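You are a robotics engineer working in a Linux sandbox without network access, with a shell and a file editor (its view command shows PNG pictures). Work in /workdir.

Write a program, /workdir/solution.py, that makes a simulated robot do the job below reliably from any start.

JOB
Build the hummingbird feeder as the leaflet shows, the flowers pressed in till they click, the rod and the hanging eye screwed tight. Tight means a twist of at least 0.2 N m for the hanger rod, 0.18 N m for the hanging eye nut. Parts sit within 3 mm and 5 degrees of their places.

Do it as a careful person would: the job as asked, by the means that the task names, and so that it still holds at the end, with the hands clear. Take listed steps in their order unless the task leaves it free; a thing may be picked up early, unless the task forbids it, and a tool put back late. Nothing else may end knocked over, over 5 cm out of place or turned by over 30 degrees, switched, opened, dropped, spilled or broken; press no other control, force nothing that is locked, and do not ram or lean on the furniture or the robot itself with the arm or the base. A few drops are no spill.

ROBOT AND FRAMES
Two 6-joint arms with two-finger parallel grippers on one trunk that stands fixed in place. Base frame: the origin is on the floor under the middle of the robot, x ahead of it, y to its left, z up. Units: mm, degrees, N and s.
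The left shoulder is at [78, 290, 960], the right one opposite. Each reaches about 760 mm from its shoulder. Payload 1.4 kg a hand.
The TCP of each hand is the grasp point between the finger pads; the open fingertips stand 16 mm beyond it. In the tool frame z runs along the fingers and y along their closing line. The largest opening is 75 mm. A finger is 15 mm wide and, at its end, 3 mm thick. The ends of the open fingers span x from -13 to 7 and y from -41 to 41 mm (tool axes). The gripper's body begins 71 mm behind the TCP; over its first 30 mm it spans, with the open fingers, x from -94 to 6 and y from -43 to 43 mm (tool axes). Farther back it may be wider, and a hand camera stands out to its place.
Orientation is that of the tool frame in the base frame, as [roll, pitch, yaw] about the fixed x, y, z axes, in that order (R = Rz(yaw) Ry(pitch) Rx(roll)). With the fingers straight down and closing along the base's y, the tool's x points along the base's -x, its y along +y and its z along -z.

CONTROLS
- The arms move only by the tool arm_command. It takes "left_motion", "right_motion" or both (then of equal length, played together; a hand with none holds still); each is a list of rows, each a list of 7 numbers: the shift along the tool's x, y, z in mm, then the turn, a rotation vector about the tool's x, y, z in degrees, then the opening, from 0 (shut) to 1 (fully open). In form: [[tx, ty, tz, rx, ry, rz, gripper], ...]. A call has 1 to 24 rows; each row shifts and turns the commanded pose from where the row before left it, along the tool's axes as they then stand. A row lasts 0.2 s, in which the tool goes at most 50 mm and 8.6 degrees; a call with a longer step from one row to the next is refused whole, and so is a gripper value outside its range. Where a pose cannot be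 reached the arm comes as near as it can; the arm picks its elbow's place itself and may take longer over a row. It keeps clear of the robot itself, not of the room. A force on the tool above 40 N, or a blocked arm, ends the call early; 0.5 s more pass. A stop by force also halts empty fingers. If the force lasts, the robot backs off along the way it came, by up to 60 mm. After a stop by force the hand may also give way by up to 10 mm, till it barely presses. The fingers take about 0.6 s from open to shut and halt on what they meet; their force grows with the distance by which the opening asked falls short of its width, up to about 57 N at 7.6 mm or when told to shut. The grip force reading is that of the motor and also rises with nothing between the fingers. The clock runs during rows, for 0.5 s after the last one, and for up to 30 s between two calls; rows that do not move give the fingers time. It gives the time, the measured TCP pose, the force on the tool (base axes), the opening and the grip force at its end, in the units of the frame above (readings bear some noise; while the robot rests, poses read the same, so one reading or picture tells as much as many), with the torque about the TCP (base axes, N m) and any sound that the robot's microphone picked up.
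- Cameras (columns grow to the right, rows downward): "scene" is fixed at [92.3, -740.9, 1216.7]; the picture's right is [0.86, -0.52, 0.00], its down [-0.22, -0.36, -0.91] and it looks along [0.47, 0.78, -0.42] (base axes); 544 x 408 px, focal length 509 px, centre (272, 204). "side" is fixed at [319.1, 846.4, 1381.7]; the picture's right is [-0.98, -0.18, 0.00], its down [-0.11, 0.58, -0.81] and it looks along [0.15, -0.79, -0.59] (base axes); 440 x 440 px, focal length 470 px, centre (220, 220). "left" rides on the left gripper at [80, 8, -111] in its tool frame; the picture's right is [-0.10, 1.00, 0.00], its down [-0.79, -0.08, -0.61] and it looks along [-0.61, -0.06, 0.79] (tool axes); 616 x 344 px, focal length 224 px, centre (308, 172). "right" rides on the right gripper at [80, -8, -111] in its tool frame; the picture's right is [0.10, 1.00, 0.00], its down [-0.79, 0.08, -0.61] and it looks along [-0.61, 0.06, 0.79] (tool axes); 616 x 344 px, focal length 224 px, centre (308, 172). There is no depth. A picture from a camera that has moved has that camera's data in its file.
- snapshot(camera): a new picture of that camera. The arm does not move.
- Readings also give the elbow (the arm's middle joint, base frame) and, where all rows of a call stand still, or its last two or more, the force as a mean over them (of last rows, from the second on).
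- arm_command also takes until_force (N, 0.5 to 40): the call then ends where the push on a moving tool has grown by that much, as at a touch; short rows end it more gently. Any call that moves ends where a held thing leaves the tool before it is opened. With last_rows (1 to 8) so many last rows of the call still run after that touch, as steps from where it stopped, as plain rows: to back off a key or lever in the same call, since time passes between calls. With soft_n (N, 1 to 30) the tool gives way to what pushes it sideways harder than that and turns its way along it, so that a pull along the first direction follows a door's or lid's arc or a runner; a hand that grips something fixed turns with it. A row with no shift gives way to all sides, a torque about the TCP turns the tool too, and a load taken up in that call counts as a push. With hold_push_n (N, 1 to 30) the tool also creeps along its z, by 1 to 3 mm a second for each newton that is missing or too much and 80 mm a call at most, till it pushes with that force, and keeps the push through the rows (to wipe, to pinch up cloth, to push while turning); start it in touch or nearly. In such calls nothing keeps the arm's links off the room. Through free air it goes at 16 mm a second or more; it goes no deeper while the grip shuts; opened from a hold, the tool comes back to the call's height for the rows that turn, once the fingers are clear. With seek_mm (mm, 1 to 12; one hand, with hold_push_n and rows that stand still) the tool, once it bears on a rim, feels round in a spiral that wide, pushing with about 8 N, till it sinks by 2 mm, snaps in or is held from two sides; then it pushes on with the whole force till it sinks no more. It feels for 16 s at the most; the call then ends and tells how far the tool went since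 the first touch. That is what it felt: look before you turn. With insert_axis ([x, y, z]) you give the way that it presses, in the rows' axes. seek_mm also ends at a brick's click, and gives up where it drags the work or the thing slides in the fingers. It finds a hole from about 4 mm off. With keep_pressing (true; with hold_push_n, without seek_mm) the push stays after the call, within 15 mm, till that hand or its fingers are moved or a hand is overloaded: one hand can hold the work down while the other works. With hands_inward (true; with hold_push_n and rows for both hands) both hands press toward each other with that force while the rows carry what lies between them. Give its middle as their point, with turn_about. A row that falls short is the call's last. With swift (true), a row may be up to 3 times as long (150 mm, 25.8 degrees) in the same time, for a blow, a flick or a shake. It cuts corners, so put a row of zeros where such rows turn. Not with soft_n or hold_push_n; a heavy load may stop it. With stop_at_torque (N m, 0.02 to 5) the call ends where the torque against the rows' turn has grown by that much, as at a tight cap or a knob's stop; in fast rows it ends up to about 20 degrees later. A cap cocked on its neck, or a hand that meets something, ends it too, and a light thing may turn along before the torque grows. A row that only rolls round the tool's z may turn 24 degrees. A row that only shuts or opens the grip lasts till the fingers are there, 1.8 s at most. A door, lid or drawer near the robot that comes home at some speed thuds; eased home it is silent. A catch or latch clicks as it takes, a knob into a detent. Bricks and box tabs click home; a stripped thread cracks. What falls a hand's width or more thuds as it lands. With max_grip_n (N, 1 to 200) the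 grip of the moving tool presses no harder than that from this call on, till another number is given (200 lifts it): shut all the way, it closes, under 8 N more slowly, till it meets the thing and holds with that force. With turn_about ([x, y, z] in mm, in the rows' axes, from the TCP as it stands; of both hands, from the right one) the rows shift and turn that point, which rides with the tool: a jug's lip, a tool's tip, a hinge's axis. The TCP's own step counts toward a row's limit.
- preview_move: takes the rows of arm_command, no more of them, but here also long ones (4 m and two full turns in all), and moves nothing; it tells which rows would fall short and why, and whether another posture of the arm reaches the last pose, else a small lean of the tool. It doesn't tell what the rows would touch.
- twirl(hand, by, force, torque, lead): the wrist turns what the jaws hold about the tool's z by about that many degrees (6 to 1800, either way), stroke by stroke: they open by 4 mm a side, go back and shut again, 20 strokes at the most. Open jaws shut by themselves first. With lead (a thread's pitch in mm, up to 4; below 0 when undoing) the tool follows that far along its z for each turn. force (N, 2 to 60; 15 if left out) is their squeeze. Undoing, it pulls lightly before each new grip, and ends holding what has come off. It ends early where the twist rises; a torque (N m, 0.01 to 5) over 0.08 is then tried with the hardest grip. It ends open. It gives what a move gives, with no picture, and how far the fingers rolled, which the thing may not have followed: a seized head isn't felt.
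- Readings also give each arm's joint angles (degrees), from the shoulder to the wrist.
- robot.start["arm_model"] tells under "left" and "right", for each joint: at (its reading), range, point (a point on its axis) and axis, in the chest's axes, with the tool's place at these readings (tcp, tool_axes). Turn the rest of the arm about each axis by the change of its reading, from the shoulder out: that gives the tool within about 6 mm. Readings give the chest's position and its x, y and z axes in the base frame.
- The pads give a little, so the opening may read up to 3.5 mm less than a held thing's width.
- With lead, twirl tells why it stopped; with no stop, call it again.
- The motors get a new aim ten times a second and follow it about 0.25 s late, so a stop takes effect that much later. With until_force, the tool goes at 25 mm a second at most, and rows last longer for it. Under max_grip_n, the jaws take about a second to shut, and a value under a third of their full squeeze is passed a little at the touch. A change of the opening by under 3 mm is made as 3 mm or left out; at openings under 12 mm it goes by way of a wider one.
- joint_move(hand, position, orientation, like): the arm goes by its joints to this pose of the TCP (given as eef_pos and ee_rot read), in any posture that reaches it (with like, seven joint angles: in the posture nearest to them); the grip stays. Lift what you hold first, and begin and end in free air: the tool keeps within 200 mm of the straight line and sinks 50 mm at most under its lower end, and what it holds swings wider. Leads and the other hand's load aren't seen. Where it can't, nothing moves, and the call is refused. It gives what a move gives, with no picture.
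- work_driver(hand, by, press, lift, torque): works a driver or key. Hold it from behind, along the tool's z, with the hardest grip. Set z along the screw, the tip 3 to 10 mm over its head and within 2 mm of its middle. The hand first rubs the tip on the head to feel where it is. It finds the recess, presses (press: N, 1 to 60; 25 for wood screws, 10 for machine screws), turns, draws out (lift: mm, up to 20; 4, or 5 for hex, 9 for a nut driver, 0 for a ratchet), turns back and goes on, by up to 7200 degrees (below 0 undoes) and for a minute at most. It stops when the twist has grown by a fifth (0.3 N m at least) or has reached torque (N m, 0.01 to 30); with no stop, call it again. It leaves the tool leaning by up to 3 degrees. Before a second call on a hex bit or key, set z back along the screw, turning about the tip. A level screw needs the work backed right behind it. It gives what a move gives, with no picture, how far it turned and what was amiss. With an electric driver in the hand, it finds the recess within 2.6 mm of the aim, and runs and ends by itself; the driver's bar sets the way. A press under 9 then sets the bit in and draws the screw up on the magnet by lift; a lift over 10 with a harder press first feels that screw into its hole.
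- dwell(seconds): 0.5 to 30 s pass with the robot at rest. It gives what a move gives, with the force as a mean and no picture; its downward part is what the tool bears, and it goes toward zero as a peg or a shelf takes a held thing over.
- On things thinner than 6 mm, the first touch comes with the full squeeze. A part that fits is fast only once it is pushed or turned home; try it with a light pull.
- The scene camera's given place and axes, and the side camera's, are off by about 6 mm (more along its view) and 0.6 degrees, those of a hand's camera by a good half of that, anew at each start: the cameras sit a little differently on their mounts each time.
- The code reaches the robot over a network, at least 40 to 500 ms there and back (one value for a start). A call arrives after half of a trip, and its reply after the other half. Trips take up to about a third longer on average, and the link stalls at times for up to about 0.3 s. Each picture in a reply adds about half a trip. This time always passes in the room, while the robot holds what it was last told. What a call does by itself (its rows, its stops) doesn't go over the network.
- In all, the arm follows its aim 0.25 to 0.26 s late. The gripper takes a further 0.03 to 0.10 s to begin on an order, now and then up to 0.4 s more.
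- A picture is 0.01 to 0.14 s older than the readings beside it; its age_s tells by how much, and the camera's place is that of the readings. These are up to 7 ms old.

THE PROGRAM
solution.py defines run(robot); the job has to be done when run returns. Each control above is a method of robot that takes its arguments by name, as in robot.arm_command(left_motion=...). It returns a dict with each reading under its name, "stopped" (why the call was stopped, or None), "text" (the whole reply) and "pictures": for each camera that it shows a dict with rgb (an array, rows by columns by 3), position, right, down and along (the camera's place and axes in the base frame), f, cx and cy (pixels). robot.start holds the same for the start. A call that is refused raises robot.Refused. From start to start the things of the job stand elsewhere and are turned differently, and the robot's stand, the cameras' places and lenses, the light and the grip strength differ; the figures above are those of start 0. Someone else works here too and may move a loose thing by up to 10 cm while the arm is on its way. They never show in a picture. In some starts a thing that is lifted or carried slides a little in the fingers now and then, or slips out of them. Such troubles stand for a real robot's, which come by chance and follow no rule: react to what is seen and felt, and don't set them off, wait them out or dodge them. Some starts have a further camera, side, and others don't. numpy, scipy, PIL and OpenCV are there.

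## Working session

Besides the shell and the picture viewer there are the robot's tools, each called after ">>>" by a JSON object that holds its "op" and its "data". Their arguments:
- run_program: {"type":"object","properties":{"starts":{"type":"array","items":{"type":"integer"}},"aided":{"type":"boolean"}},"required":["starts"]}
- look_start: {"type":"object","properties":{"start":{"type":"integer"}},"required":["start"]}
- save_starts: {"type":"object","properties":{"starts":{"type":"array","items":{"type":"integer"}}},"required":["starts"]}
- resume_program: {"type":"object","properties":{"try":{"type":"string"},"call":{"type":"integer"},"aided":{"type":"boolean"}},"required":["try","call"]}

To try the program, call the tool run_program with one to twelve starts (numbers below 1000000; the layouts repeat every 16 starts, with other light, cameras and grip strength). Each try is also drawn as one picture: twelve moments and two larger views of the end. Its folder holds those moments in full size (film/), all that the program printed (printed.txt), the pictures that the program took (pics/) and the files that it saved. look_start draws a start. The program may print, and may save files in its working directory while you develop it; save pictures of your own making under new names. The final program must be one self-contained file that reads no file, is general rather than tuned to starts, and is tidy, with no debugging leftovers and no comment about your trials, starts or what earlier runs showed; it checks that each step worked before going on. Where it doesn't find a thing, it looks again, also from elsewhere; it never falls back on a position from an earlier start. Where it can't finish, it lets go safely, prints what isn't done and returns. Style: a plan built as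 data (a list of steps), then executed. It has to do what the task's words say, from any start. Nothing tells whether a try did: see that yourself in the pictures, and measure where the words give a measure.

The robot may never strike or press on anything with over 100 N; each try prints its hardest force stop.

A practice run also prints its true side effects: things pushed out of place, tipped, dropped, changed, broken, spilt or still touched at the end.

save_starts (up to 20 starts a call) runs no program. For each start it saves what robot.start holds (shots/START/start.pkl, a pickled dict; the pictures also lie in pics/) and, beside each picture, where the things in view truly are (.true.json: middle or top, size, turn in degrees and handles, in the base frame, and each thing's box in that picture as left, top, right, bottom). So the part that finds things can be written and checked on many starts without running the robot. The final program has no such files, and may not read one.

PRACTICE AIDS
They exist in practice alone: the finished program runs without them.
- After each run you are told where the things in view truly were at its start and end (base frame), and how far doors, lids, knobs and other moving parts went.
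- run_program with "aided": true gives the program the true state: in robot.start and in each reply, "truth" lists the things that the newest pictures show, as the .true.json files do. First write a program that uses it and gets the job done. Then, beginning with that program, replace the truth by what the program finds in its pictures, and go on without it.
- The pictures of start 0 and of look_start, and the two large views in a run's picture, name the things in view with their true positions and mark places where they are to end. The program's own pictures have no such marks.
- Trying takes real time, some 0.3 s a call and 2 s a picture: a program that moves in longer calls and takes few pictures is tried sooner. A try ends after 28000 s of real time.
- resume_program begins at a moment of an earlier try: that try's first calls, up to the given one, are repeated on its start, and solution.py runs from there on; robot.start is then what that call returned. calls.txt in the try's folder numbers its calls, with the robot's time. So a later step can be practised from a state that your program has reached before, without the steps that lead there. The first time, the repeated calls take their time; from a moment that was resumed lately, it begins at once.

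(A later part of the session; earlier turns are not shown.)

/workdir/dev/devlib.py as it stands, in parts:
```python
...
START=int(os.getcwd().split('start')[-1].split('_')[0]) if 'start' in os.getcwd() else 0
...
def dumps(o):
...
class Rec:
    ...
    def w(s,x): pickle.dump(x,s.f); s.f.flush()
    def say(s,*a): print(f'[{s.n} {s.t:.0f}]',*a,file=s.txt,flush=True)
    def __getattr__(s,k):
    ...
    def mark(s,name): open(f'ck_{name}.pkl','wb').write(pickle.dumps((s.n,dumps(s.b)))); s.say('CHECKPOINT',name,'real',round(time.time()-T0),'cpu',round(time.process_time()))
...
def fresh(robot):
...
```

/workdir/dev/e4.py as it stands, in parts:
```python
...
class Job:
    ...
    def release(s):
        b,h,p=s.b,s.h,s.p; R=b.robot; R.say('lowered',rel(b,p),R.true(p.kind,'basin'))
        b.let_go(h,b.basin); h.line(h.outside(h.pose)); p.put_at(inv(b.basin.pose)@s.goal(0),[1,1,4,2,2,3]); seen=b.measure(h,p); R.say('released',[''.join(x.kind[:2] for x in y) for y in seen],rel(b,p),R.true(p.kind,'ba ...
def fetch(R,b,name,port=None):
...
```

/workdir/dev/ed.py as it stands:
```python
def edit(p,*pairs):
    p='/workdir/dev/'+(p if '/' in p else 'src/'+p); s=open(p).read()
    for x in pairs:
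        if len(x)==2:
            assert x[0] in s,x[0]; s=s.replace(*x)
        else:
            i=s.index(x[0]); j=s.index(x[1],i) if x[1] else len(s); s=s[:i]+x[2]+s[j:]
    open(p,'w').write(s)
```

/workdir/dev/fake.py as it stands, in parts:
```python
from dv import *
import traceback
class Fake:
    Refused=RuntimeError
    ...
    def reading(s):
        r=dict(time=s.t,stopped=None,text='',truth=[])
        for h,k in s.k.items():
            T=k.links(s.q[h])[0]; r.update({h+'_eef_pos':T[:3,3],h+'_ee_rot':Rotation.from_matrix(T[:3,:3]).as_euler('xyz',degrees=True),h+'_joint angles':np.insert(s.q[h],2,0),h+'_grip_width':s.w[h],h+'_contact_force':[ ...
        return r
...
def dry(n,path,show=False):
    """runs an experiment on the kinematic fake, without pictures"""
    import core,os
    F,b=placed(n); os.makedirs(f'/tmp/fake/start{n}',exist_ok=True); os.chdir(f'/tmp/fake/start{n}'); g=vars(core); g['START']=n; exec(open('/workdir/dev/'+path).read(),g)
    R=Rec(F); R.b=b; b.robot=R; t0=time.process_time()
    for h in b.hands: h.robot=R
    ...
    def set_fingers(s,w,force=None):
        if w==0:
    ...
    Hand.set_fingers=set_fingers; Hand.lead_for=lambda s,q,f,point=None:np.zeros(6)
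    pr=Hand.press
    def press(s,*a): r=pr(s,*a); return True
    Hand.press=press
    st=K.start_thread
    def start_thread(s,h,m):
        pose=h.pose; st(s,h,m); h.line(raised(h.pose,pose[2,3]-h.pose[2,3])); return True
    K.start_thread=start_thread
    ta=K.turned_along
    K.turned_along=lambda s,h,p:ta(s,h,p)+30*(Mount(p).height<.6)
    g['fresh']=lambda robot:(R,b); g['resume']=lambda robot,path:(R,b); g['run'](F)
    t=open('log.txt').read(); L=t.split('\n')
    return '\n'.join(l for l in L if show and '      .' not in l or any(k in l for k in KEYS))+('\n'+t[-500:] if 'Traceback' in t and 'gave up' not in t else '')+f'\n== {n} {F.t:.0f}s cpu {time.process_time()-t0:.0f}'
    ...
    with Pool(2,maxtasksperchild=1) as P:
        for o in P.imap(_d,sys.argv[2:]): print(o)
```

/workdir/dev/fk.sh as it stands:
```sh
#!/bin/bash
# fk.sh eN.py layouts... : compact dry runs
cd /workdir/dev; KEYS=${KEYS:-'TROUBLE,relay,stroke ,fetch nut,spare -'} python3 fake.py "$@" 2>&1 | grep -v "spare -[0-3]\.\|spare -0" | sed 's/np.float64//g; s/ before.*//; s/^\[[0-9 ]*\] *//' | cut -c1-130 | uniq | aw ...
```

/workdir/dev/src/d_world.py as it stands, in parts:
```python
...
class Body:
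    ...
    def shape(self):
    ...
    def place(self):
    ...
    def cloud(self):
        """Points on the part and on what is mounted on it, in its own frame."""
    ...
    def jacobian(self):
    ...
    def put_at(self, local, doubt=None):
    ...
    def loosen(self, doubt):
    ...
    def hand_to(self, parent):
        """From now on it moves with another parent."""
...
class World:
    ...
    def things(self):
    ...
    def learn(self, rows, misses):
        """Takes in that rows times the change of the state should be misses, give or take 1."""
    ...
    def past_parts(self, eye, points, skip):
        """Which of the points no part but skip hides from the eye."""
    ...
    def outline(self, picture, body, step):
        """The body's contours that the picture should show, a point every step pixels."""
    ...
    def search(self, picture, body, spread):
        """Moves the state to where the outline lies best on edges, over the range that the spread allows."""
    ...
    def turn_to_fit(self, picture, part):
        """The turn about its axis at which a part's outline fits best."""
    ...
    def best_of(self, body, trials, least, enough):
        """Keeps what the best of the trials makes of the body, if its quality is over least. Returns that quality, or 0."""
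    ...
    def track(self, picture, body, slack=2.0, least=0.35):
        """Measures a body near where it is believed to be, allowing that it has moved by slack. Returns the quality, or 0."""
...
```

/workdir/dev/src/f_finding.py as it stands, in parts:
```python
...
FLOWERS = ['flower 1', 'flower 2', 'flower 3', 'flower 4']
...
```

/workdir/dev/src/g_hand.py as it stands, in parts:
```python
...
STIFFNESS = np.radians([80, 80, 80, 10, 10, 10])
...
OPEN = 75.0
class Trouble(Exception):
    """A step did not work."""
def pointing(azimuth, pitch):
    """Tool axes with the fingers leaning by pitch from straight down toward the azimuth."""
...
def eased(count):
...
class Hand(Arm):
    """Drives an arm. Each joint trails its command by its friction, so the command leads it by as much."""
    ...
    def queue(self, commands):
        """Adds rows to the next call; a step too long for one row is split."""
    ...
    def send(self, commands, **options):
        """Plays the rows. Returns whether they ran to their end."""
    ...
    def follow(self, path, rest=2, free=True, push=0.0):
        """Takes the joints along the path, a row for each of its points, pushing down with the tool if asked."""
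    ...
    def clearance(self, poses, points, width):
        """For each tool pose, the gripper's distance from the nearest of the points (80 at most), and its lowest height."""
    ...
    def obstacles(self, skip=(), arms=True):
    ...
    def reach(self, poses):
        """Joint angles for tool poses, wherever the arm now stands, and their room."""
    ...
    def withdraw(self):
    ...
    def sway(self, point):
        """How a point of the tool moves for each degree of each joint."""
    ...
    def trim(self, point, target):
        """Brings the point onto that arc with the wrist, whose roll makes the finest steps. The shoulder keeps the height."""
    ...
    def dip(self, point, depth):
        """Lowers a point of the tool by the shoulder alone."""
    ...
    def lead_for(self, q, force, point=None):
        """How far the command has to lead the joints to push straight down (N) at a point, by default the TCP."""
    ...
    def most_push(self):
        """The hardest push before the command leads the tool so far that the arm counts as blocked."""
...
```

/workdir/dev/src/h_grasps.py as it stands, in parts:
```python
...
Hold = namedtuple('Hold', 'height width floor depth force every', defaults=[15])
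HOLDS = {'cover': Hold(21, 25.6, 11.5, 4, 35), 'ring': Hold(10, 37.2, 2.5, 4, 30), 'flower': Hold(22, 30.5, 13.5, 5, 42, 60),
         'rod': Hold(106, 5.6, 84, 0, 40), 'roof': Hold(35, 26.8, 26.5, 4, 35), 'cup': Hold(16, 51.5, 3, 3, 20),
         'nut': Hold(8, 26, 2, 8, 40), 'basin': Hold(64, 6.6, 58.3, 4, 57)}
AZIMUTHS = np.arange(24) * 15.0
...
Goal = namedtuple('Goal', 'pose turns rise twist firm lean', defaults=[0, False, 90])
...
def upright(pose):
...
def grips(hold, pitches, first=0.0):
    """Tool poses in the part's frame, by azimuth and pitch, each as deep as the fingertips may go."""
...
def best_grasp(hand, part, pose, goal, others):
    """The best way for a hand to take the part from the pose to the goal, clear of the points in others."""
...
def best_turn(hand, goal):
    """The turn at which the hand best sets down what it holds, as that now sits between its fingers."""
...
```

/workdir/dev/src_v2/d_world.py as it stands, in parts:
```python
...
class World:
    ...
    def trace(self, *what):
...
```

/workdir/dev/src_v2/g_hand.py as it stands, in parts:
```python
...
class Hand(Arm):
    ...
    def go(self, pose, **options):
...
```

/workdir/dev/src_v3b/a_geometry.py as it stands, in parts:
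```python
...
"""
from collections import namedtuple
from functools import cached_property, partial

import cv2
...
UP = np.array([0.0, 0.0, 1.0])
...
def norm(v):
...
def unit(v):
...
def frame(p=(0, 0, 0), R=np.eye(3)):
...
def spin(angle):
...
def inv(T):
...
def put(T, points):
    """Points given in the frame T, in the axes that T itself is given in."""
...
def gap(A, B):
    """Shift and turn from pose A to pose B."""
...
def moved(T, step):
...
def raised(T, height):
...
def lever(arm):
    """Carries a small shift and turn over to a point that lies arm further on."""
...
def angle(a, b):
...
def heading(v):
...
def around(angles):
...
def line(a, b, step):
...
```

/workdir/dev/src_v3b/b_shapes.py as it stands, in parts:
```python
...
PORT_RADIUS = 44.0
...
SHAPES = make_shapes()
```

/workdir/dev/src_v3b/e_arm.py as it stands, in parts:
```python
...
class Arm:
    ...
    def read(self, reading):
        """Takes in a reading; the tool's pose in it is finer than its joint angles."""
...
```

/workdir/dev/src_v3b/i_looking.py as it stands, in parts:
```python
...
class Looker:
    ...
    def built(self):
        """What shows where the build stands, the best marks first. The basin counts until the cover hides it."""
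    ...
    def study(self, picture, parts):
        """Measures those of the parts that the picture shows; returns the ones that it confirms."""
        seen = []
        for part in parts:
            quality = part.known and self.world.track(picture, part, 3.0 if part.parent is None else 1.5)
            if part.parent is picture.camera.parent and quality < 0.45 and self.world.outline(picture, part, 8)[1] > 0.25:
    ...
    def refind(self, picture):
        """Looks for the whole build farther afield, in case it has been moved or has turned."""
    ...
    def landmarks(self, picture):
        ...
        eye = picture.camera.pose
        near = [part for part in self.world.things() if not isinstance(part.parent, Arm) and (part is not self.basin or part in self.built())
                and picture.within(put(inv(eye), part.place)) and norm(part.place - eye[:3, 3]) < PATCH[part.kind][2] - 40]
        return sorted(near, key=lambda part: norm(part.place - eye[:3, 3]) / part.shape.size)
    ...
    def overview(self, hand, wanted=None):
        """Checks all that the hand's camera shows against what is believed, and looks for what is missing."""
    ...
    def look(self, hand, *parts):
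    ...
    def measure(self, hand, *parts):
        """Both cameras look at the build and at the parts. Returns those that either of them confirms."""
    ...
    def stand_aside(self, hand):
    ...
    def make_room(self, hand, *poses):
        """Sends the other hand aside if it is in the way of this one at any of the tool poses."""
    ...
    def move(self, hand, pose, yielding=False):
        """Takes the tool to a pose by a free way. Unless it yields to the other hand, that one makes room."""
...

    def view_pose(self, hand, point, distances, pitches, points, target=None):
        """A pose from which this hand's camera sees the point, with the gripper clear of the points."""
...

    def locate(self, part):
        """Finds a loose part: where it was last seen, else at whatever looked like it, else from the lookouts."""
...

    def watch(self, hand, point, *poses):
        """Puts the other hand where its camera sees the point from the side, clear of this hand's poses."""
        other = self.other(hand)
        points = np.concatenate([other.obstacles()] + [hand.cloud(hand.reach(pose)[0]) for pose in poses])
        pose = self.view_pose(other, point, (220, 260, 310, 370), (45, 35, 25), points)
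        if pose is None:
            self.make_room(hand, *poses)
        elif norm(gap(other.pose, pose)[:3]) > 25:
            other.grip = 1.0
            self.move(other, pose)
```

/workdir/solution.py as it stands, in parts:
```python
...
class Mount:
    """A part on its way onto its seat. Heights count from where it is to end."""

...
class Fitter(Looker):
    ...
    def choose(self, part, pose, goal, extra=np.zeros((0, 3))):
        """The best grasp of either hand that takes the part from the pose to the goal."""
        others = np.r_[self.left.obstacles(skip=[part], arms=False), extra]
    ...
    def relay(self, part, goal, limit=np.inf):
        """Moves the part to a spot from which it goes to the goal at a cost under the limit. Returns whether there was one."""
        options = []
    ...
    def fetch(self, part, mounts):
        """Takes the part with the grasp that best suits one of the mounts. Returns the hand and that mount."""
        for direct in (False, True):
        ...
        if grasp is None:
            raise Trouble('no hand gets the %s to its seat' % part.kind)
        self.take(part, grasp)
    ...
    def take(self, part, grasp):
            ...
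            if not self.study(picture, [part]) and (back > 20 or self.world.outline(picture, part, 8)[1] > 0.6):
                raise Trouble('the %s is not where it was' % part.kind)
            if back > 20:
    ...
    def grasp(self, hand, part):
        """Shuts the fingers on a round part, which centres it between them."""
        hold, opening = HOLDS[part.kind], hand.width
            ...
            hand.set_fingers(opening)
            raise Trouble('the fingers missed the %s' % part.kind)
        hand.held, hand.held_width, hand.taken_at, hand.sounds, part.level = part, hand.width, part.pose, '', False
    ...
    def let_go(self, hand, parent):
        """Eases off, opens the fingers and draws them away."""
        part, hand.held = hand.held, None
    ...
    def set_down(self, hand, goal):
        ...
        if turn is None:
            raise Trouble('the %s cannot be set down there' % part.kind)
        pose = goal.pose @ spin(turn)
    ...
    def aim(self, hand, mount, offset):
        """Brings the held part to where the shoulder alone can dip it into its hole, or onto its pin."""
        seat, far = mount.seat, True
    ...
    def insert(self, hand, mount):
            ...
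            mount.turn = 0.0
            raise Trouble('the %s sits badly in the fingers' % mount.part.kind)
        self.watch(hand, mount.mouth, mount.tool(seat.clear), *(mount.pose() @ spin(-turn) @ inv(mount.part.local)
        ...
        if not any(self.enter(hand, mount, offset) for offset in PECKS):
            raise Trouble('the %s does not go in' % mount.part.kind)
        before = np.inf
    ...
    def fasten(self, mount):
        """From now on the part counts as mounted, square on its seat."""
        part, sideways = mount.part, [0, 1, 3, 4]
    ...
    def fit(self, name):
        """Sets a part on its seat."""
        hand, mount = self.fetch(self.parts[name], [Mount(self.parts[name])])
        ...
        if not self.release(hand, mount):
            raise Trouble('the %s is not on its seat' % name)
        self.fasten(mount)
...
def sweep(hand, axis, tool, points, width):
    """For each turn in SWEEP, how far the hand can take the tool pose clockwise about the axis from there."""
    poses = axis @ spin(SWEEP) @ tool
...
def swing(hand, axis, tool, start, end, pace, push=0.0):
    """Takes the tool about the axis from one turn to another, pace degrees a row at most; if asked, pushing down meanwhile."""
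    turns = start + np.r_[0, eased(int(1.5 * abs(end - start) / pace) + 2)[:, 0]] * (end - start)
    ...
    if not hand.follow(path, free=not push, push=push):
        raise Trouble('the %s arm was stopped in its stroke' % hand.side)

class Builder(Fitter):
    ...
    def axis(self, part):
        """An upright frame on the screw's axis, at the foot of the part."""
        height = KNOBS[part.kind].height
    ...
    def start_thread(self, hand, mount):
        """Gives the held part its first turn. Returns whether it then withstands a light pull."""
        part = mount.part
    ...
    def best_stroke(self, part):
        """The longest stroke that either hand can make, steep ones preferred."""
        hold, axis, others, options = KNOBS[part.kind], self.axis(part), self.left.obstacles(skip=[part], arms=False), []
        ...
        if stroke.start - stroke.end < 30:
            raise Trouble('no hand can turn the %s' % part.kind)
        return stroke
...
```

```bash
cd /workdir/dev; cat > /tmp/a.py <<'E'
from ed import edit
edit('i_looking.py',
("""        seen = []
        for part in parts:
            quality""","""        seen = []
        for part in dict.fromkeys(mark for part in parts for mark in (self.built() if part is self.basin else [part])):
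            quality"""),
("""        near = [part for part in self.world.things() if not isinstance(part.parent, Arm) and (part is not self.basin or part in self.built())
""","""        near = [part for part in self.world.things() if not part.carried and (part in self.built() or not part.fitted and part is not self.basin)
"""),
("    def view_pose(self","    def locate(self",'''    def view_pose(self, hand, point, distances, pitches, points, target=None, slope=-0.42):
        """A pose from which this hand's camera sees the point, with the gripper clear of the points."""
        azimuth, mount = heading(point - hand.chain.points[0]), hand.camera.local
        for distance in distances:
            for pitch in pitches:
                for turn in (0, 15, -15, 35, -35):
                    R = pointing(azimuth + turn, pitch)
                    eye = point - distance * R @ mount[:3, :3] @ unit(np.array([0, slope, 1]))
                    pose = frame(eye - R @ mount[:3, 3], R)
                    if hand.reach(pose)[1] > 4 and (target is None or self.world.past_parts(eye, point[None], target).all()):
                        near, low = hand.clearance(pose[None], points, OPEN)
                        if near[0] > 50 and low[0] > self.world.board + 40:
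                            return pose

    def viewers(self, point, target=None, distances=(230, 270, 320, 380)):
        """Takes one free hand after the other to where its camera sees the point from close by."""
        for hand in sorted(self.hands, key=lambda hand: norm(point - hand.chain.points[0])):
            pose = self.view_pose(hand, point, distances, (10, 22, 35, 0), hand.obstacles(arms=False), target)
            if pose is not None and not hand.held:
                hand.grip = 1.0
                self.move(hand, pose)
                yield hand

    def inspect(self, point, part):
        """Looks for the part at a point, from close by."""
        part.sure = False
        for hand in self.viewers(point + 10 * UP, part):
            self.overview(hand, part)
            break
        return part.sure

    def locate_build(self):
        """Finds the basin with what is mounted on it."""
        if self.basin in self.built():
            return self.locate(self.basin)
        for hand in self.viewers(self.basin.place + 50 * UP, distances=(270, 320, 380)):
            picture = hand.picture()
            if self.built()[0] in self.study(picture, self.built()) or self.refind(picture):
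                self.basin.sure = True
                return
        raise Trouble('the feeder is nowhere to be seen')

'''),
("    def watch(self",None,'''    def watch(self, hand, point, *poses):
        """Puts the other hand where its camera sees the build up to the point, clear of this hand's poses."""
        other, foot = self.other(hand), self.basin.place + 45 * UP
        points = np.concatenate([other.obstacles()] + [hand.cloud(hand.reach(pose)[0]) for pose in poses])
        distances = np.array([220, 260, 310, 370]) + 0.25 * abs(point[2] - foot[2])
        pose = self.view_pose(other, (point + foot) / 2, distances, (45, 35, 25), points, slope=-0.33)
        if pose is None:
            self.make_room(hand, *poses)
        elif norm(gap(other.pose, pose)[:3]) > 25:
            other.grip = 1.0
            self.move(other, pose)
'''))
E
python3 - < /tmp/a.py
cat > src/j_fitting.py <<'E'


# ---------------------------------------------------------------- fitting parts

# What a part sits on and how high in that one's frame; how far above that it meets its hole or pin, with which
# height of its own; from how high it comes; how well it must be aimed; how far the fingers may lean; the turns it
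# may have; and where it comes to rest before it is pressed or screwed on.
Seat = namedtuple('Seat', 'on height mouth aim clear tolerance lean turns rest', defaults=[AZIMUTHS, 0.0])
SEATS = {'cover': Seat('basin', 29.0, 34.0, 5.0, 55, 1.0, 40), 'ring': Seat('cover', 9.0, 18.8, 0.0, 45, 1.2, 40, AZIMUTHS[::6]),
         'flower': Seat('cover', 1.0, 8.0, 0.0, 30, 0.9, 22, rest=1.3), 'rod': Seat('basin', 56.8, 11.2, 0.0, 33, 0.9, 22, rest=8.8),
         'roof': Seat('rod', 57.0, 59.0, 22.5, 100, 1.2, 32), 'cup': Seat('rod', 100.2, 38.3, 0.0, 60, 0.9, 25),
         'nut': Seat('rod', 127.9, 10.6, 0.0, 32, 0.9, 22, rest=8.2)}
THREADED = ('rod', 'nut')
PECKS = 1.8 * np.r_[np.zeros((2, 3)), around([0, 180, 90, 270])]
AWKWARD = 7.0
EASY_REACH = 492.0


class Mount:
    """A part on its way onto its seat. Heights count from where it is to end."""

    def __init__(self, part, port=None):
        self.part, self.port, self.seat, self.turn = part, port, SEATS[part.kind], 0.0
        self.offset = self.seat.height * UP + (0 if port is None else PORT_RADIUS * around(90.0 * port))
        self.keyed = len(self.seat.turns) < len(AZIMUTHS)

    def pose(self, height=0.0):
        return self.part.world.parts[self.seat.on].pose @ frame(self.offset + height * UP) @ spin(self.turn)

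    def goal(self):
        return Goal(self.pose() @ spin(-self.turn), self.seat.turns, self.seat.clear, 60 * (self.part.kind in THREADED), True, self.seat.lean)

    def tool(self, height):
        return self.pose(height) @ inv(self.part.local)

    @property
    def point(self):
        return put(self.part.pose, self.seat.aim * UP)

    @property
    def mouth(self):
        return put(self.pose(self.seat.mouth), self.seat.aim * UP)

    @property
    def height(self):
        return put(inv(self.pose()), self.point)[2] - self.seat.aim

    @property
    def aside(self):
        return norm(put(inv(self.pose()), self.point)[:2])

    @property
    def tilt(self):
        return angle(self.part.pose[:3, 2], self.pose()[:3, 2])

    @property
    def askew(self):
        return heading(self.part.pose[:3, 0] @ self.pose()[:3, :3])

    def entered(self):
        return self.height < self.seat.mouth - min(3.0, 0.6 * (self.seat.mouth - self.seat.rest))

    def seated(self):
        return self.aside < 3 and self.tilt < 4 and self.height < self.seat.rest + 2.5 and (not self.keyed or abs(self.askew) < 4)


class Handler(Looker):
    """Takes parts and sets them down."""

    def __init__(self, robot):
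        super().__init__(robot)
        self.homes, self.site = {}, None

    def choose(self, part, pose, goal, extra=np.zeros((0, 3))):
        """The best grasp of either hand that takes the part from the pose to the goal."""
        others = np.r_[self.left.obstacles(skip=[part], arms=False), extra]
        found = [best_grasp(hand, part, pose, goal, others) for hand in self.hands]
        return min((grasp for grasp in found if grasp), key=lambda grasp: grasp.cost, default=None)

    def wide_parts(self, *kinds):
        """Points on parts of the feeder as they will sit where it is finished."""
        heights = {'basin': 0, 'ring': 38, 'rod': 57, 'roof': 114}
        site = self.basin.place if self.site is None else self.site
        return np.concatenate([SHAPES[kind].cloud + site + heights[kind] * UP for kind in kinds])

    def rests(self, part, pose):
        """The ways to set down a part that now has the pose, upright or as it lies, where it or another part first stood."""
        others = np.r_[self.left.obstacles(skip=[part], arms=False), self.wide_parts('basin', 'ring')]
        others, size = others[others[:, 2] < self.world.board + 70, :2], part.shape.radius if upright(pose) else part.shape.size
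        lying = frame(-np.append(put(pose, part.shape.middle)[:2], put(pose, part.shape.cloud)[:, 2].min())) @ pose
        for other, home in {part: pose[:3, 3] - lying[:3, 3], **self.homes}.items():
            spare = other.shape.radius - part.shape.radius
            for spot in [home, *(home + (spare - 10) * around([0, 90, 180, 270]) if spare > 30 else ())]:
                if spare > -8 and norm(others - spot[:2]).min() > part.shape.radius + 3:
                    yield Goal(frame(spot), AZIMUTHS, 30)
                    for turn in AZIMUTHS[::3] if not upright(pose) and norm(others - spot[:2]).min() > size + 3 else ():
                        yield Goal(frame(spot) @ spin(turn) @ lying, [0.0], 30)

    def relay(self, part, goal, limit=np.inf):
        """Moves the part to a spot from which it goes to the goal at a cost under the limit. Returns whether there was one."""
        options, shoulder = [], min((hand.chain.points[0] for hand in self.hands), key=lambda point: norm(point - goal.pose[:3, 3]))
        rests = sorted(self.rests(part, part.pose), key=lambda rest: norm(rest.pose[:3, 3] - shoulder) + 1000 * (not upright(rest.pose)))
        for rest in rests:
            first = self.choose(part, part.pose, rest)
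            second = first and self.choose(part, rest.pose, goal)
            if second and second.cost < limit:
                options.append((second.cost + first.cost / 2, first, rest))
                if len(options) == 6 or second.cost + first.cost < AWKWARD:
                    break
        if options:
            cost, first, rest = min(options, key=lambda option: option[0])
            self.trace('relay', part.kind, first.hand.side, first.cost, cost - first.cost / 2, rest.pose[:3, 3], upright(rest.pose))
            self.take(part, first)
            self.set_down(first.hand, rest)
        return bool(options)

    def fetch(self, part, mounts):
        """Takes the part with the grasp that best suits one of the mounts. Returns the hand and that mount."""
        if part.carried:
            return part.parent, mounts[0]
        for last in (False, False, False, True):
            self.locate(part)
            options = [(grasp, mount) for mount in mounts for grasp in [self.choose(part, part.pose, mount.goal())] if grasp]
            grasp, mount = min(options, key=lambda option: option[0].cost, default=(None, mounts[0]))
            self.trace('fetch', part.kind, part.place, grasp and (grasp.hand.side, round(grasp.cost, 1), round(angle(grasp.tool[:3, 2], -UP))))
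            if last or grasp and grasp.cost < AWKWARD or not self.relay(part, mount.goal(), grasp.cost - 2.5 if grasp else np.inf):
                break
        if grasp is None:
            raise Trouble('no hand gets the %s to its seat' % part.kind)
        self.take(part, grasp)
        return grasp.hand, mount

    def take(self, part, grasp):
        hand, planned = grasp.hand, part.pose
        hand.grip = grasp.opening / OPEN
        self.make_room(hand, planned @ grasp.tool)
        outside = hand.outside(planned @ grasp.tool, 50)
        self.move(hand, outside)
        for back in (50, 18):
            picture = hand.picture()
            if not self.study(picture, [part]) and (back > 20 or self.world.outline(picture, part, 8)[1] > 0.6):
                part.sure = False
                raise Trouble('the %s is not where it was' % part.kind)
            if back > 20:
                way = gap(planned @ grasp.tool, outside)
                hand.line(moved(part.pose @ grasp.tool, way * 18 / max(18, norm(way[:3]))), speed=70)
        self.close_in(hand, part.pose @ grasp.tool)
        if part.parent is None and part.pose[2, 2] > 0.99:
            self.homes.setdefault(part, part.place)
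        self.grasp(hand, part)
        self.lift(hand)
        self.look(hand, part)
        self.trace('took', part.kind, hand.width, gap(inv(grasp.tool), part.local))

    def lift(self, hand, height=30):
        """Lifts the held part straight up; off the build, far enough to clear it."""
        part = hand.held
        if part is not self.basin and norm((part.place - self.basin.place)[:2]) < 60:
            height = max(5, SEATS[part.kind].clear - Mount(part).height)
        hand.line(raised(hand.pose, height))

    def close_in(self, hand, pose, tolerance=1.8):
        for speed in (70, 40, 40):
            if norm(gap(hand.pose, pose)[:3]) > tolerance:
                hand.line(pose, speed=speed)

    def pinch(self, hand, hold):
        hand.set_fingers(0, hold.force)
        return abs(hand.width - hold.width + 1) < 4

    def grasp(self, hand, part):
        """Shuts the fingers on a round part, which centres it between them."""
        hold, opening = HOLDS[part.kind], hand.width
        if not self.pinch(hand, hold):
            self.trace('missed', hand.width)
            hand.set_fingers(opening)
            part.sure = False
            raise Trouble('the fingers missed the %s' % part.kind)
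        hand.held, hand.held_width, hand.taken_at, hand.sounds, part.level = part, hand.width, part.pose, '', False
        part.hand_to(hand)
        part.loosen([0.7, 3, 0.7, 4, 1.5, 0.5])
        local, rows = part.local, np.zeros((2, len(self.world.state)))
        rows[0, part.at] = lever(local[:3, 2] * hold.height)[1] / 0.4
        rows[1, part.at[3:]] = np.cross(local[:3, 2], (0, 1, 0)) / 1.5
        self.world.learn(rows, -np.array([put(local, hold.height * UP)[1] / 0.4, np.degrees(local[1, 2]) / 1.5]))

    def let_go(self, hand, parent):
        """Eases off, opens the fingers and draws them away."""
        part, hand.held = hand.held, None
        part.hand_to(parent)
        part.loosen([1.5, 1.5, 2, 1.5, 1.5, 1.5])
        hand.queue([hand.slack] * 2)
        hand.set_fingers(hand.width + 14)
        hand.withdraw()

    def set_down(self, hand, goal):
        part, turn = hand.held, best_turn(hand, goal)
        if turn is None:
            raise Trouble('the %s cannot be set down there' % part.kind)
        pose = goal.pose @ spin(turn)
        self.move(hand, raised(pose, 28) @ inv(part.local))
        self.look(hand, part, self.built()[0])
        hand.line(raised(pose, 8) @ inv(part.local), speed=50)
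        hand.dip(part.place, part.place[2] - pose[2, 3] + 3)
        self.let_go(hand, None)

    def put_away(self, hand):
        """Sets down what the hand holds at a free spot, or else where it was taken."""
        self.lift(hand, 10)
        rests = self.rests(hand.held, hand.taken_at) if hand.held is not self.basin else ()
        self.set_down(hand, next((rest for rest in rests if best_turn(hand, rest) is not None), Goal(hand.taken_at, AZIMUTHS, 30)))

    def clear_space(self):
        """Picks the site for finishing the feeder, and moves those parts away that no hand could take once it grows there."""
        small = [part for part in self.world.things() if part.parent is None and part.shape.radius < 30]
        costs = {part: self.choose(part, part.pose, Goal(part.pose, [0.0], 30)) for part in small}
        hemmed_in = any(costs[part] is None and norm(part.place - self.basin.place) < 150 for part in small)
        if hemmed_in or min(norm((self.basin.place - hand.chain.points[0])[:2]) for hand in self.hands) > EASY_REACH:
            self.site = self.homes.get(self.parts['cover'])
        for part, now in costs.items():
            wide = self.wide_parts('basin', 'ring', *(('rod', 'roof') if part.kind in ('cup', 'nut') else ()))
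            if now and norm(wide - part.place).min() < 130:
                later = self.choose(part, part.pose, Goal(part.pose, [0.0], 30), wide)
                self.trace('space', part.kind, now.cost, later and later.cost, quiet=True)
                if later is None or later.cost > now.cost + 5:
                    self.locate(part)
                    self.relay(part, Goal(frame(wide.mean(0) + 60 * UP), AZIMUTHS, 30))

    def carry_build(self):
        """Carries the build by its stud to the site where it is to be finished."""
        if self.site is not None and norm(self.basin.place - self.site) > 40:
            goal = Goal(frame(self.site), AZIMUTHS, 30)
            grasp = self.choose(self.basin, self.basin.pose, goal)
            if grasp is None:
                raise Trouble('no hand can carry the basin')
            self.trace('carry', grasp.hand.side, grasp.cost, angle(grasp.tool[:3, 2], -UP), self.site)
            self.take(self.basin, grasp)
            self.set_down(grasp.hand, goal)
            self.locate_build()
        self.site = None


class Fitter(Handler):
    """Puts parts on their seats."""

    def __init__(self, robot):
        super().__init__(robot)
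        self.free_ports = [0, 1, 2, 3]

    def aim(self, hand, mount, offset):
        """Brings the held part to where the shoulder alone can dip it into its hole, or onto its pin."""
        seat, far = mount.seat, True
        for last in [False] * 5 + [True]:
            if far:
                arc = hand.sway(mount.point)[:, 1]
                hand.line(frame(9 * arc / arc[2] + offset) @ mount.tool(seat.mouth), speed=50)
            seen = self.measure(hand, mount.part)
            miss, above = norm(hand.miss(mount.point, mount.mouth + offset)), mount.height - seat.mouth
            self.trace('aim', above, hand.miss(mount.point, mount.mouth + offset), 'tilt', mount.tilt, ''.join(part.kind[:2] for part in seen))
            far = miss > 6 or not 2.0 < above < 15 or mount.tilt > 5
            if last or not far and miss < seat.tolerance:
                return
            if not far:
                hand.trim(mount.point, mount.mouth + offset)

    def enter(self, hand, mount):
        """Dips the part; if it bears on a rim, nudges it and then rubs it about. Returns whether it may be in."""
        hand.dip(mount.point, mount.height - mount.seat.mouth + 5.5)
        for nudge in (partial(hand.press, force=6), hand.rub, None):
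            self.measure(hand, mount.part)
            self.trace('dipped', mount.height - mount.seat.mouth, 'aside', mount.aside, 'tilt', mount.tilt, true=mount.part.kind)
            if mount.entered() or mount.aside > 5 or nudge is None or nudge == hand.rub and angle(hand.pose[:3, 2], -UP) > 35:
                return mount.aside < 5 and (mount.entered() or mount.part.kind in THREADED)
            nudge(mount.point)

    def insert(self, hand, mount, finish):
        """Brings the held part over its seat and tries to start it in, until finish tells that it is home."""
        seat, turn = mount.seat, best_turn(hand, mount.goal())
        if turn is None:
            raise Trouble('the %s sits badly in the fingers' % mount.part.kind)
        mount.turn = turn
        self.watch(hand, mount.mouth, mount.tool(seat.clear), *(mount.pose() @ spin(-turn) @ inv(mount.part.local)
                                                               for turn in ((0, 50, 100) if mount.part.kind in THREADED else (0,))))
        self.move(hand, mount.tool(seat.clear))
        self.measure(hand, mount.part)
        if norm(gap(hand.pose, mount.tool(seat.clear))[:2]) > 12:
            self.move(hand, mount.tool(seat.clear))
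        for offset in PECKS:
            self.aim(hand, mount, offset)
            if self.enter(hand, mount) and finish(hand, mount):
                return
            hand.line(raised(hand.pose, max(seat.mouth + 7 - mount.height, 3)), speed=50, free=False)
        raise Trouble('the %s does not go in' % mount.part.kind)

    def lower(self, hand, mount):
        """Lowers the part as far as it goes. Returns whether it is then well in."""
        before = np.inf
        while mount.seat.rest + 1.5 < mount.height < before - 2.5:
            before = mount.height
            hand.line(mount.tool(max(before - 16, mount.seat.rest - 3)), speed=40, free=False)
            self.trace('lower', mount.height, mount.aside)
        return mount.height < mount.seat.mouth - 8

    def click(self, hand, mount):
        """Presses the flower harder and harder. Returns whether it has clicked."""
        for force in (22, 30, 37, 45):
            hand.press(mount.point, force)
            self.trace('press', force, hand.sounds, mount.height, mount.aside)
            if 'snap' in hand.sounds:
                return True
            self.measure(hand, mount.part)
            if not mount.entered():
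                break
        return False

    def on_seat(self, mount, eyes):
        """Looks at a part that has been let go. Returns whether it is seen on its seat."""
        part, pictures = mount.part, [eye.picture() for eye in eyes]
        for picture in pictures:
            self.study(picture, self.built())

        def trial(local):
            part.put_at(local, [1.2, 1.2, 3, 2, 2, 3])
            return max([self.world.track(picture, part, 1.0) for picture in pictures])
        resting = inv(self.basin.pose) @ mount.pose(mount.seat.rest)
        part.sure = bool(self.world.best_of(part, [partial(trial, local) for local in (resting, part.local)], 0.4, 0.7))
        self.trace('released', part.sure, mount.height, mount.aside, mount.tilt, mount.askew, mount.seated(), true=part.kind)
        if not part.sure:
            part.put_at(resting, [1.2, 1.2, 3, 2, 2, 3])
        return part.sure and mount.seated()

    def release(self, hand, mount):
        """Lets go of the part. Returns whether it is seen on its seat, from here or on a closer look."""
        self.let_go(hand, self.basin)
        if not mount.keyed:
            mount.turn += mount.askew
        return self.on_seat(mount, self.hands) or any(self.on_seat(mount, [eye]) for eye in self.viewers(mount.pose()[:3, 3]))

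    def fasten(self, mount):
        """From now on the part counts as mounted, square on its seat."""
        part, sideways = mount.part, [0, 1, 3, 4]
        misses = gap(part.local, inv(self.basin.pose) @ mount.pose())
        self.world.learn(np.eye(len(self.world.state))[part.at[sideways]] / 0.4, misses[sideways] / 0.4)
        part.fitted = part.sure = True

    def fit(self, name):
        """Sets a part on its seat."""
        hand, mount = self.fetch(self.parts[name], [Mount(self.parts[name])])
        self.insert(hand, mount, self.lower)
        if not self.release(hand, mount):
            raise Trouble('the %s is not on its seat' % name)
        self.fasten(mount)

    def click_in(self):
        """Presses one more flower into a port until it clicks. Those near the arms go first and leave room for the others."""
        flower = min((self.parts[name] for name in FLOWERS if not self.parts[name].fitted),
                     key=lambda part: (not part.carried, not part.known, min(norm(part.place - hand.chain.points[0]) for hand in self.hands)))
        hand, mount = self.fetch(flower, [Mount(flower, port) for port in self.free_ports])
        self.insert(hand, mount, self.click)
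        self.free_ports.remove(mount.port)
        try:
            self.release(hand, mount)
        finally:
            self.fasten(mount)
E
cat > src/k_screwing.py <<'E'


# ---------------------------------------------------------------- screwing

PITCH = 1.2
TIGHT = 0.35
SWEEP = np.arange(-180, 180, 7.5)
KNOBS = {'rod': Hold(78, 23.4, 60, 4, 57), 'nut': Hold(8, 26, 1.5, 6, 57)}

# A hand holds a part with this tool pose, in the frame of the screw's axis, and turns it from start to end.
Stroke = namedtuple('Stroke', 'hand tool start end place')


def sweep(hand, axis, tool, points, width):
    """For each turn in SWEEP, how far the hand can take the tool pose clockwise about the axis from there."""
    poses = axis @ spin(SWEEP) @ tool
    q, room = hand.reach(poses)
    free = (room > 5) & (hand.clearance(poses, points, width)[0] > 2)
    linked = free & np.roll(free, 1) & (np.abs(q - np.roll(q, 1, 0)).max(1) < 16)
    return 7.5 * np.array([next(k for k in range(len(SWEEP)) if k == 30 or not linked[i - k]) for i in range(len(SWEEP))])


def swing(hand, axis, tool, start, end, pace, push=0.0):
    """Takes the tool about the axis from one turn to another, pace degrees a row at most; if asked, pushing down meanwhile."""
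    turns = start + np.r_[0, eased(int(1.5 * abs(end - start) / pace) + 2)[:, 0]] * (end - start)
    if not hand.follow(hand.reach(axis @ spin(turns) @ tool)[0], free=not push, push=push):
        raise Trouble('the %s arm was stopped in its stroke' % hand.side)


def bear_down(hand, *pushes):
    hand.queue([hand.slack + hand.lead_for(hand.q, push) for push in pushes])


class Builder(Fitter):
    """Screws the threaded parts on. Pushing down on them keeps the basin from turning along."""

    def axis(self, part):
        """An upright frame on the screw's axis, at the foot of the part."""
        height = KNOBS[part.kind].height
        return frame(put(part.pose, height * UP) - height * UP)

    def start_thread(self, hand, mount):
        """Gives the held part its first turn. Returns whether it then withstands a light pull."""
        part = mount.part
        axis = frame(mount.pose(mount.height)[:3, 3])
        tool = inv(axis) @ hand.pose
        span = sweep(hand, axis, tool, hand.obstacles(), hand.width)[len(SWEEP) // 2]
        bear_down(hand, 2, 4)
        swing(hand, axis, tool, 0, -span, 14, push=4.0)
        hand.send([hand.slack] * 2)
        self.measure(hand, part)
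        pose, before = hand.pose, mount.height
        hand.line(raised(pose, 15), speed=40, free=False)
        self.basin.loosen([2, 2, 4, 1, 1, 4])
        self.measure(hand, part)
        holds = mount.height < min(before + 4.5, mount.seat.mouth + 2)
        self.trace('pull', span, 'before', before, 'after', mount.height, 'rose', hand.pose[2, 3] - pose[2, 3], holds, true=part.kind)
        if holds:
            hand.line(raised(pose, -1), speed=40, free=False)
            self.basin.loosen([2, 2, 4, 1, 1, 4])
        self.basin.level = False
        return holds

    def screw_on(self, name):
        """Starts a threaded part on its thread."""
        hand, mount = self.fetch(self.parts[name], [Mount(self.parts[name])])
        self.insert(hand, mount, self.start_thread)
        if not self.release(hand, mount) and not (mount.part.sure and mount.tilt < 10):
            raise Trouble('the %s does not stay on its thread' % name)
        self.fasten(mount)

    def best_stroke(self, part):
        """The longest stroke that either hand can make, steep ones preferred."""
        hold, axis, others, options = KNOBS[part.kind], self.axis(part), self.left.obstacles(skip=[part], arms=False), []
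        pitches = np.arange(0, 61, 7.5)
        for hand in self.hands:
            for pitch, tool in zip(pitches, grips(hold, pitches)[0]):
                spans = sweep(hand, axis, tool, others, hold.width + 16)
                start = SWEEP[spans.argmax()]
                options.append((spans.max() - 1.5 * abs(pitch - 5), Stroke(hand, tool, start, start - spans.max(), part.place)))
        stroke = max(options, key=lambda option: option[0])[1]
        self.trace('stroke', stroke.hand.side, angle(stroke.tool[:3, 2], -UP), stroke.start, stroke.end)
        if stroke.start - stroke.end < 30:
            raise Trouble('no hand can turn the %s' % part.kind)
        return stroke

    def get_ready(self, part, stroke):
        """Keeps to the stroke while the build stays where it was planned; else takes a hand to the start of a new one."""
        if stroke and norm((part.place - stroke.place)[:2]) < 10:
            return stroke
        if stroke:
            stroke.hand.withdraw()
        stroke = self.best_stroke(part)
        hand, poses = stroke.hand, self.axis(part) @ spin(np.linspace(stroke.start, stroke.end, 6)) @ stroke.tool
        hand.grip = (KNOBS[part.kind].width + 16) / OPEN
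        self.watch(hand, part.place, *poses)
        self.move(hand, hand.outside(poses[0]))
        self.measure(hand, part)
        return stroke

    def regrip(self, stroke, part):
        """Grips the part at the start of the stroke. Returns its axis."""
        axis = self.axis(part)
        self.close_in(stroke.hand, axis @ spin(stroke.start) @ stroke.tool, 2.5)
        if not self.pinch(stroke.hand, KNOBS[part.kind]):
            self.trace('missed', stroke.hand.width)
            raise Trouble('the fingers missed the %s' % part.kind)
        return axis

    def swing_back(self, stroke, mount, axis, end, push):
        """Lets go at the end of a stroke, returns to its start and looks. Returns how far the build has turned along."""
        hand, part, ring = stroke.hand, mount.part, self.built()[0]
        bear_down(hand, 0.6 * push, 0.3 * push, -0.5, -0.5)
        hand.set_fingers(hand.width + 17)
        swing(hand, axis, stroke.tool, end, stroke.start, 24)
        pictures = [eye.picture() for eye in (hand, self.other(hand))]
        along = self.world.turn_to_fit(max(pictures, key=lambda picture: self.world.outline(picture, ring, 8)[1]), ring)
        self.basin.put_at(self.basin.local @ spin(along))
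        self.basin.loosen([1.5, 1.5, 0, 0, 0, 2])
        sunk = np.clip(mount.height, 0, (stroke.start - end) / 360 * PITCH)
        part.put_at(raised(part.local, -sunk) @ spin(end - stroke.start - along))
        part.loosen([0, 0, 0.6, 0, 0, 8 * bool(part.shape.symmetry)])
        seen = [self.study(picture, [*self.built(), part]) for picture in pictures]
        self.trace('seen', [''.join(mark.kind[:2] for mark in marks) for marks in seen], quiet=True)
        if not any(seen):
            self.measure(hand, part)
        return abs(along)

    def run_down(self, stroke, mount):
        """Makes one quick stroke. Returns whether the part is near its seat, or turns the whole build along."""
        hand, axis = stroke.hand, self.regrip(stroke, mount.part)
        bear_down(hand, 4, 8)
        swing(hand, axis, stroke.tool, stroke.start, stroke.end, 18, 8.0)
        twist = hand.twist
        along = self.swing_back(stroke, mount, axis, stroke.end, 8.0)
        self.trace('stroked', mount.height, 'along', along, 'twist', twist, self.basin.place, true=mount.part.kind)
        return mount.height < 1.2 or along > 15

    def wrench(self, stroke, mount):
        """Makes one stroke leg by leg, pushing the harder the more twist is felt. Returns the twist reached."""
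        hand, axis, push, felt = stroke.hand, self.regrip(stroke, mount.part), 14.0, [0.0]
        ends = np.linspace(stroke.start, stroke.end, max(4, int((stroke.start - stroke.end) / 30)) + 1)
        for start, end in zip(ends, ends[1:]):
            push = min(push + 5 * (felt[-1] > 0.18), hand.most_push(), 32)
            bear_down(hand, *([5, 10, push] if len(felt) == 1 else [push]))
            swing(hand, axis, stroke.tool, start, end, 12, push)
            felt.append(hand.twist)
            self.trace('leg', push, felt[-1], hand.reading[hand.side + '_contact_force'], hand.most_push())
            if np.mean(felt[-2:]) > TIGHT:
                break
        along = self.swing_back(stroke, mount, axis, end, push)
        self.trace('wrenched', mount.height, 'along', along, self.basin.place, true=mount.part.kind)
        return np.mean(felt[-2:])

    def tighten(self, name):
        """Turns a started part stroke by stroke until it sits on its seat and takes a firm twist."""
        mount, stroke, near, turned, twists = Mount(self.parts[name]), None, False, 0, [0.0, 0.0]
        while turned < 14 * 360:
            stroke = self.get_ready(mount.part, stroke)
            turned += stroke.start - stroke.end
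            if not near:
                near = self.run_down(stroke, mount)
                continue
            twists.append(self.wrench(stroke, mount))
            if mount.height < 3 and (twists[-1] > TIGHT or min(twists[-3:]) > 0.7 * TIGHT):
                stroke.hand.withdraw()
                return
        raise Trouble('the %s does not get tight' % name)

    def recover(self):
        """Sets down what the hands hold and takes them clear, as far as that works."""
        for hand in self.hands:
            with suppress(Trouble, self.robot.Refused):
                if hand.held:
                    self.put_away(hand)
                hand.queue([hand.slack])
                hand.set_fingers(hand.width + 14)
                hand.withdraw()
        for hand in self.hands:
            with suppress(Trouble, self.robot.Refused):
                self.stand_aside(hand)
E
cat > src/l_plan.py <<'E'


# ---------------------------------------------------------------- the plan

# A step that is not needed only makes the later ones easier.
Step = namedtuple('Step', 'text action arguments needed', defaults=[(), True])
PLAN = [Step('look over the table', Builder.survey, needed=False),
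        Step('find the basin', Builder.locate_build),
        Step('put the cover on the basin', Builder.fit, ['cover']),
        Step('make room around the feeder', Builder.clear_space, needed=False),
        Step('put the perch ring on the cover', Builder.fit, ['ring']),
        Step('bring the feeder within easy reach', Builder.carry_build, needed=False),
        *[Step('press in flower %d' % number, Builder.click_in) for number in (1, 2, 3, 4)],
        Step('start the hanger rod on its thread', Builder.screw_on, ['rod']),
        Step('screw the hanger rod tight', Builder.tighten, ['rod']),
        Step('slide the rain roof onto the rod', Builder.fit, ['roof']),
        Step('slide the ant moat onto the rod', Builder.fit, ['cup']),
        Step('start the hanging eye on its thread', Builder.screw_on, ['nut']),
        Step('screw the hanging eye tight', Builder.tighten, ['nut'])]
TRIES = 4


def carry_out(builder, step):
    """Tries a step, and again after whatever went wrong. Returns whether it worked."""
    for attempt in range(TRIES):
        try:
            if attempt and builder.basin.known:
                builder.locate_build()
            step.action(builder, *step.arguments)
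            return True
        except (Trouble, builder.robot.Refused) as trouble:
            print('Could not %s: %s.' % (step.text, trouble))
            builder.recover()
    return False


def run(robot):
    builder = Builder(robot)
    for index, step in enumerate(PLAN):
        if not carry_out(builder, step) and step.needed:
            print('Not done: %s.' % '; '.join(step.text for step in PLAN[index:] if step.needed))
            return
    builder.recover()
    print('The feeder is built.')
E
python3 - <<'E'
from ed import edit
edit('a_geometry.py',("from collections import namedtuple\n","from collections import namedtuple\nfrom contextlib import suppress\n"))
edit('./fake.py',
("    pr=Hand.press","    g['fresh']",'''    pr=Hand.press
    def press(s,point,force): pr(s,point,force); s.sounds+='snap'*(force>20)
    Hand.press=press; Hand.twist=property(lambda s:.4*any(p.fitted and p.kind in THREADED and Mount(p).height<.6 and norm(put(p.pose,KNOBS[p.kind].height*UP)-s.pose[:3,3])<15 for p in b.world.things()))
    def most(s):
        J=s.chain.jacobian(s.q)[1]; lag=J@(-J[2]/np.radians(1000)/STIFFNESS); return min(105/norm(lag[:3]),18/norm(lag[3:]))
    Hand.most_push=most
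    st=K.start_thread
    def start_thread(s,h,m):
        pose=h.pose; st(s,h,m); h.line(raised(h.pose,pose[2,3]-h.pose[2,3])); return True
    K.start_thread=start_thread
'''))
E
cat > e7.py <<'E'
LIMIT=7800
def _print(*a): R0.say('TROUBLE',*a); os.path.exists('trouble.pkl') or open('trouble.pkl','wb').write(dumps(R0.b))
def run(robot):
    global R0,print
    R0,b=fresh(robot); print=_print
    try:
        for i,step in enumerate(PLAN):
            if 'flower' in step.text and START in SKIP: continue
            ok=carry_out(b,step); R0.mark(f'{i}'); R0.say('STEP',step.text,ok)
            if not ok and step.needed and 'flower' not in step.text: return
        b.recover(); R0.say('DONE')
    except (Exception,Timeout): R0.say(traceback.format_exc())
SKIP=()
E
cat core.py; time KEYS='TROUBLE,relay,stroke ,fetch,carry,leg' ./fk.sh e7.py 0 4
```

```text
import glob,os
_d=os.path.dirname(os.path.abspath(__file__))
for _f in sorted(glob.glob(_d+'/src/[a-y]_*.py')): exec(compile(open(_f).read(),_f,'exec'))
import pickle,time,json,sys
np.set_printoptions(precision=2,suppress=True,linewidth=200)
exec(open(_d+'/devlib.py').read()); np.set_printoptions(precision=2)
real	0m1.235s
user	0m1.138s
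sys	0m0.242s
```

```bash
cd /workdir/dev; python3 - <<'E'
from ed import edit
edit('./devlib.py',("print(f'[{s.n} {s.t:.0f}]',*a,file=s.txt,flush=True)","s.txt.write(' '.join(map(str,(f'[{s.n} {s.t:.0f}]',*a)))+'\\n'); s.txt.flush()"))
edit('./e7.py',("def _print(*a): R0.say('TROUBLE',*a);","def _print(*a): R0.say('TROUBLE',*a);"),("    global R0,print\n","    global R0\n"),("R0,b=fresh(robot); print=_print","R0,b=fresh(robot); globals()['print']=_print"))
edit('./fake.py',("for o in P.imap(_d,sys.argv[2:]): print(o)","for o in P.imap(_d,sys.argv[2:]): sys.stdout.write(o+'\\n')"))
E
time KEYS='TROUBLE,relay,stroke ,fetch,carry,leg' ./fk.sh e7.py 0 4
```

```text
; == 0 889s cpu 118; 
; == 4 891s cpu 103; 
real	1m59.095s
user	3m37.697s
sys	0m3.913s
```

```bash
cd /workdir/dev; head -c 400 /tmp/fake/start0/log.txt; grep -n "def say" devlib.py
```

```text
[8 11] CHECKPOINT 0
[8 11] STEP look over the table True
[10 13] CHECKPOINT 1
[10 13] STEP find the basin True
[36 48] CHECKPOINT 2
[36 48] STEP put the cover on the basin True
[36 48] CHECKPOINT 3
[36 48] STEP make room around the feeder True
[61 82] CHECKPOINT 4
[61 82] STEP put the perch ring on the cover True
[78 111] CHECKPOINT 5
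[78 111] STEP bring the feeder within easy reach True
[102 141]20:    def say(s,*a): s.txt.write(' '.join(map(str,(f'[{s.n} {s.t:.0f}]',*a)))+'\n'); s.txt.flush()
```

```bash
cd /workdir/dev; python3 - <<'E'
from ed import edit
edit('./fake.py',("import traceback\n","import traceback,core\nLooker.trace=Hand.trace=core._tr\n"))
E
cat > fs.py <<'E'
import sys,re
for n in sys.argv[1:]:
    o=[]; L=open(f'/tmp/fake/start{n}/log.txt').read().replace('np.float64','')
    for l in L.split('\n'):
        l=re.sub(r'^\[[0-9 ]*\] *','',l); w=l.split()
        if not w: continue
        f=lambda s:re.findall(r'-?[0-9.]+',s)
        if w[0]=='fetch':
            m=re.search(r"\('(.).*?, \(?([0-9.]+)\)?, (-?\d+)",l); o.append(f"{w[1][:3]}:{m[1]}{m[3]}°/{m[2]}" if m else w[1][:3]+':None')
        elif w[0]=='relay': p=f(l[l.index('['):]); o.append(f"→{w[2][0]}({float(p[0]):.0f},{float(p[1]):.0f}{'' if w[-1]=='True' else ',lying'})")
        elif w[0]=='carry': o.append(f'CARRY {w[1][0]}{float(w[3]):.0f}°')
        elif w[0]=='stroke': o.append(f'[{w[1][0]}{float(w[2]):.0f}° span {float(w[3])-float(w[4]):.0f}]')
        elif w[0]=='leg' and not o[-1].startswith('max'): o.append(f'max{float(w[-1]):.0f}N')
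        elif w[0]=='TROUBLE': o.append('!!'+l[18:])
        elif w[0]=='move' and float(w[-1])<-4: o.append(f'spare{w[-1]}')
        elif 'Error' in l: o.append(l)
    print(n,' '.join(o),re.findall(r'\[\d+ (\d+)\]',L)[-1]+'s')
E
(time KEYS=xxx ./fk.sh e7.py 0 4 3 7) 2>&1 | tail -8; python3 fs.py 0 4 3 7
```

```text
; == 0 889s cpu 121; 
; == 4 891s cpu 105; 
; == 3 803s cpu 74; 
; == 7 923s cpu 187; 

real	5m7.226s
user	8m0.406s
sys	0m7.191s
0 cov:l30°/1.7 rin:r38°/5.5 CARRY l30° flo:l0°/1.2 flo:l0°/1.2 flo:l0°/1.3 flo:l30°/8.6 →l(397,155) flo:l0°/1.4 rod:None →r(397,155) rod:l8°/0.1 [l8° span 225] max37N roo:l23°/1.8 cup:l15°/0.3 nut:None →r(342,36,lying) nut:l65°/123.8 →l(400,174,lying) nut:l58°/86.9 [l8° span 225] max38N 889s
4 cov:l0°/0.1 rin:l15°/3.1 flo:l0°/1.2 flo:l0°/1.3 flo:l0°/1.7 flo:l30°/7.3 →l(377,278) flo:l8°/1.3 rod:r53°/63.7 →r(377,278) rod:l15°/0.4 [l8° span 225] max32N roo:l30°/3.6 cup:l38°/12.5 →l(417,470) cup:l15°/0.4 nut:r88°/279.4 →r(354,-32,lying) nut:r58°/85.9 [l8° span 150] max35N 891s
3 cov:l8°/0.1 rin:r23°/3.8 flo:l18°/3.0 flo:l8°/1.5 flo:l8°/1.6 flo:l53°/67.6 →l(490,320) flo:l15°/1.7 rod:r30°/6.6 [l8° span 225] max29N roo:l38°/5.5 cup:r38°/12.4 nut:r58°/85.6 [l22° span 135] max22N 803s
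7 cov:l8°/0.1 →l(381,358) →l(410,391,lying) rin:r23°/3.9 flo:l28°/4.2 flo:l23°/2.9 flo:r23°/4.9 flo:None →l(454,358) flo:l0°/1.5 rod:r30°/8.6 →r(382,131) rod:l15°/0.4 [l8° span 225] max29N roo:l38°/5.5 cup:l23°/0.8 nut:r65°/123.7 →r(411,-196,lying) nut:r58°/87.4 [l22° span 135] max23N 923s
```

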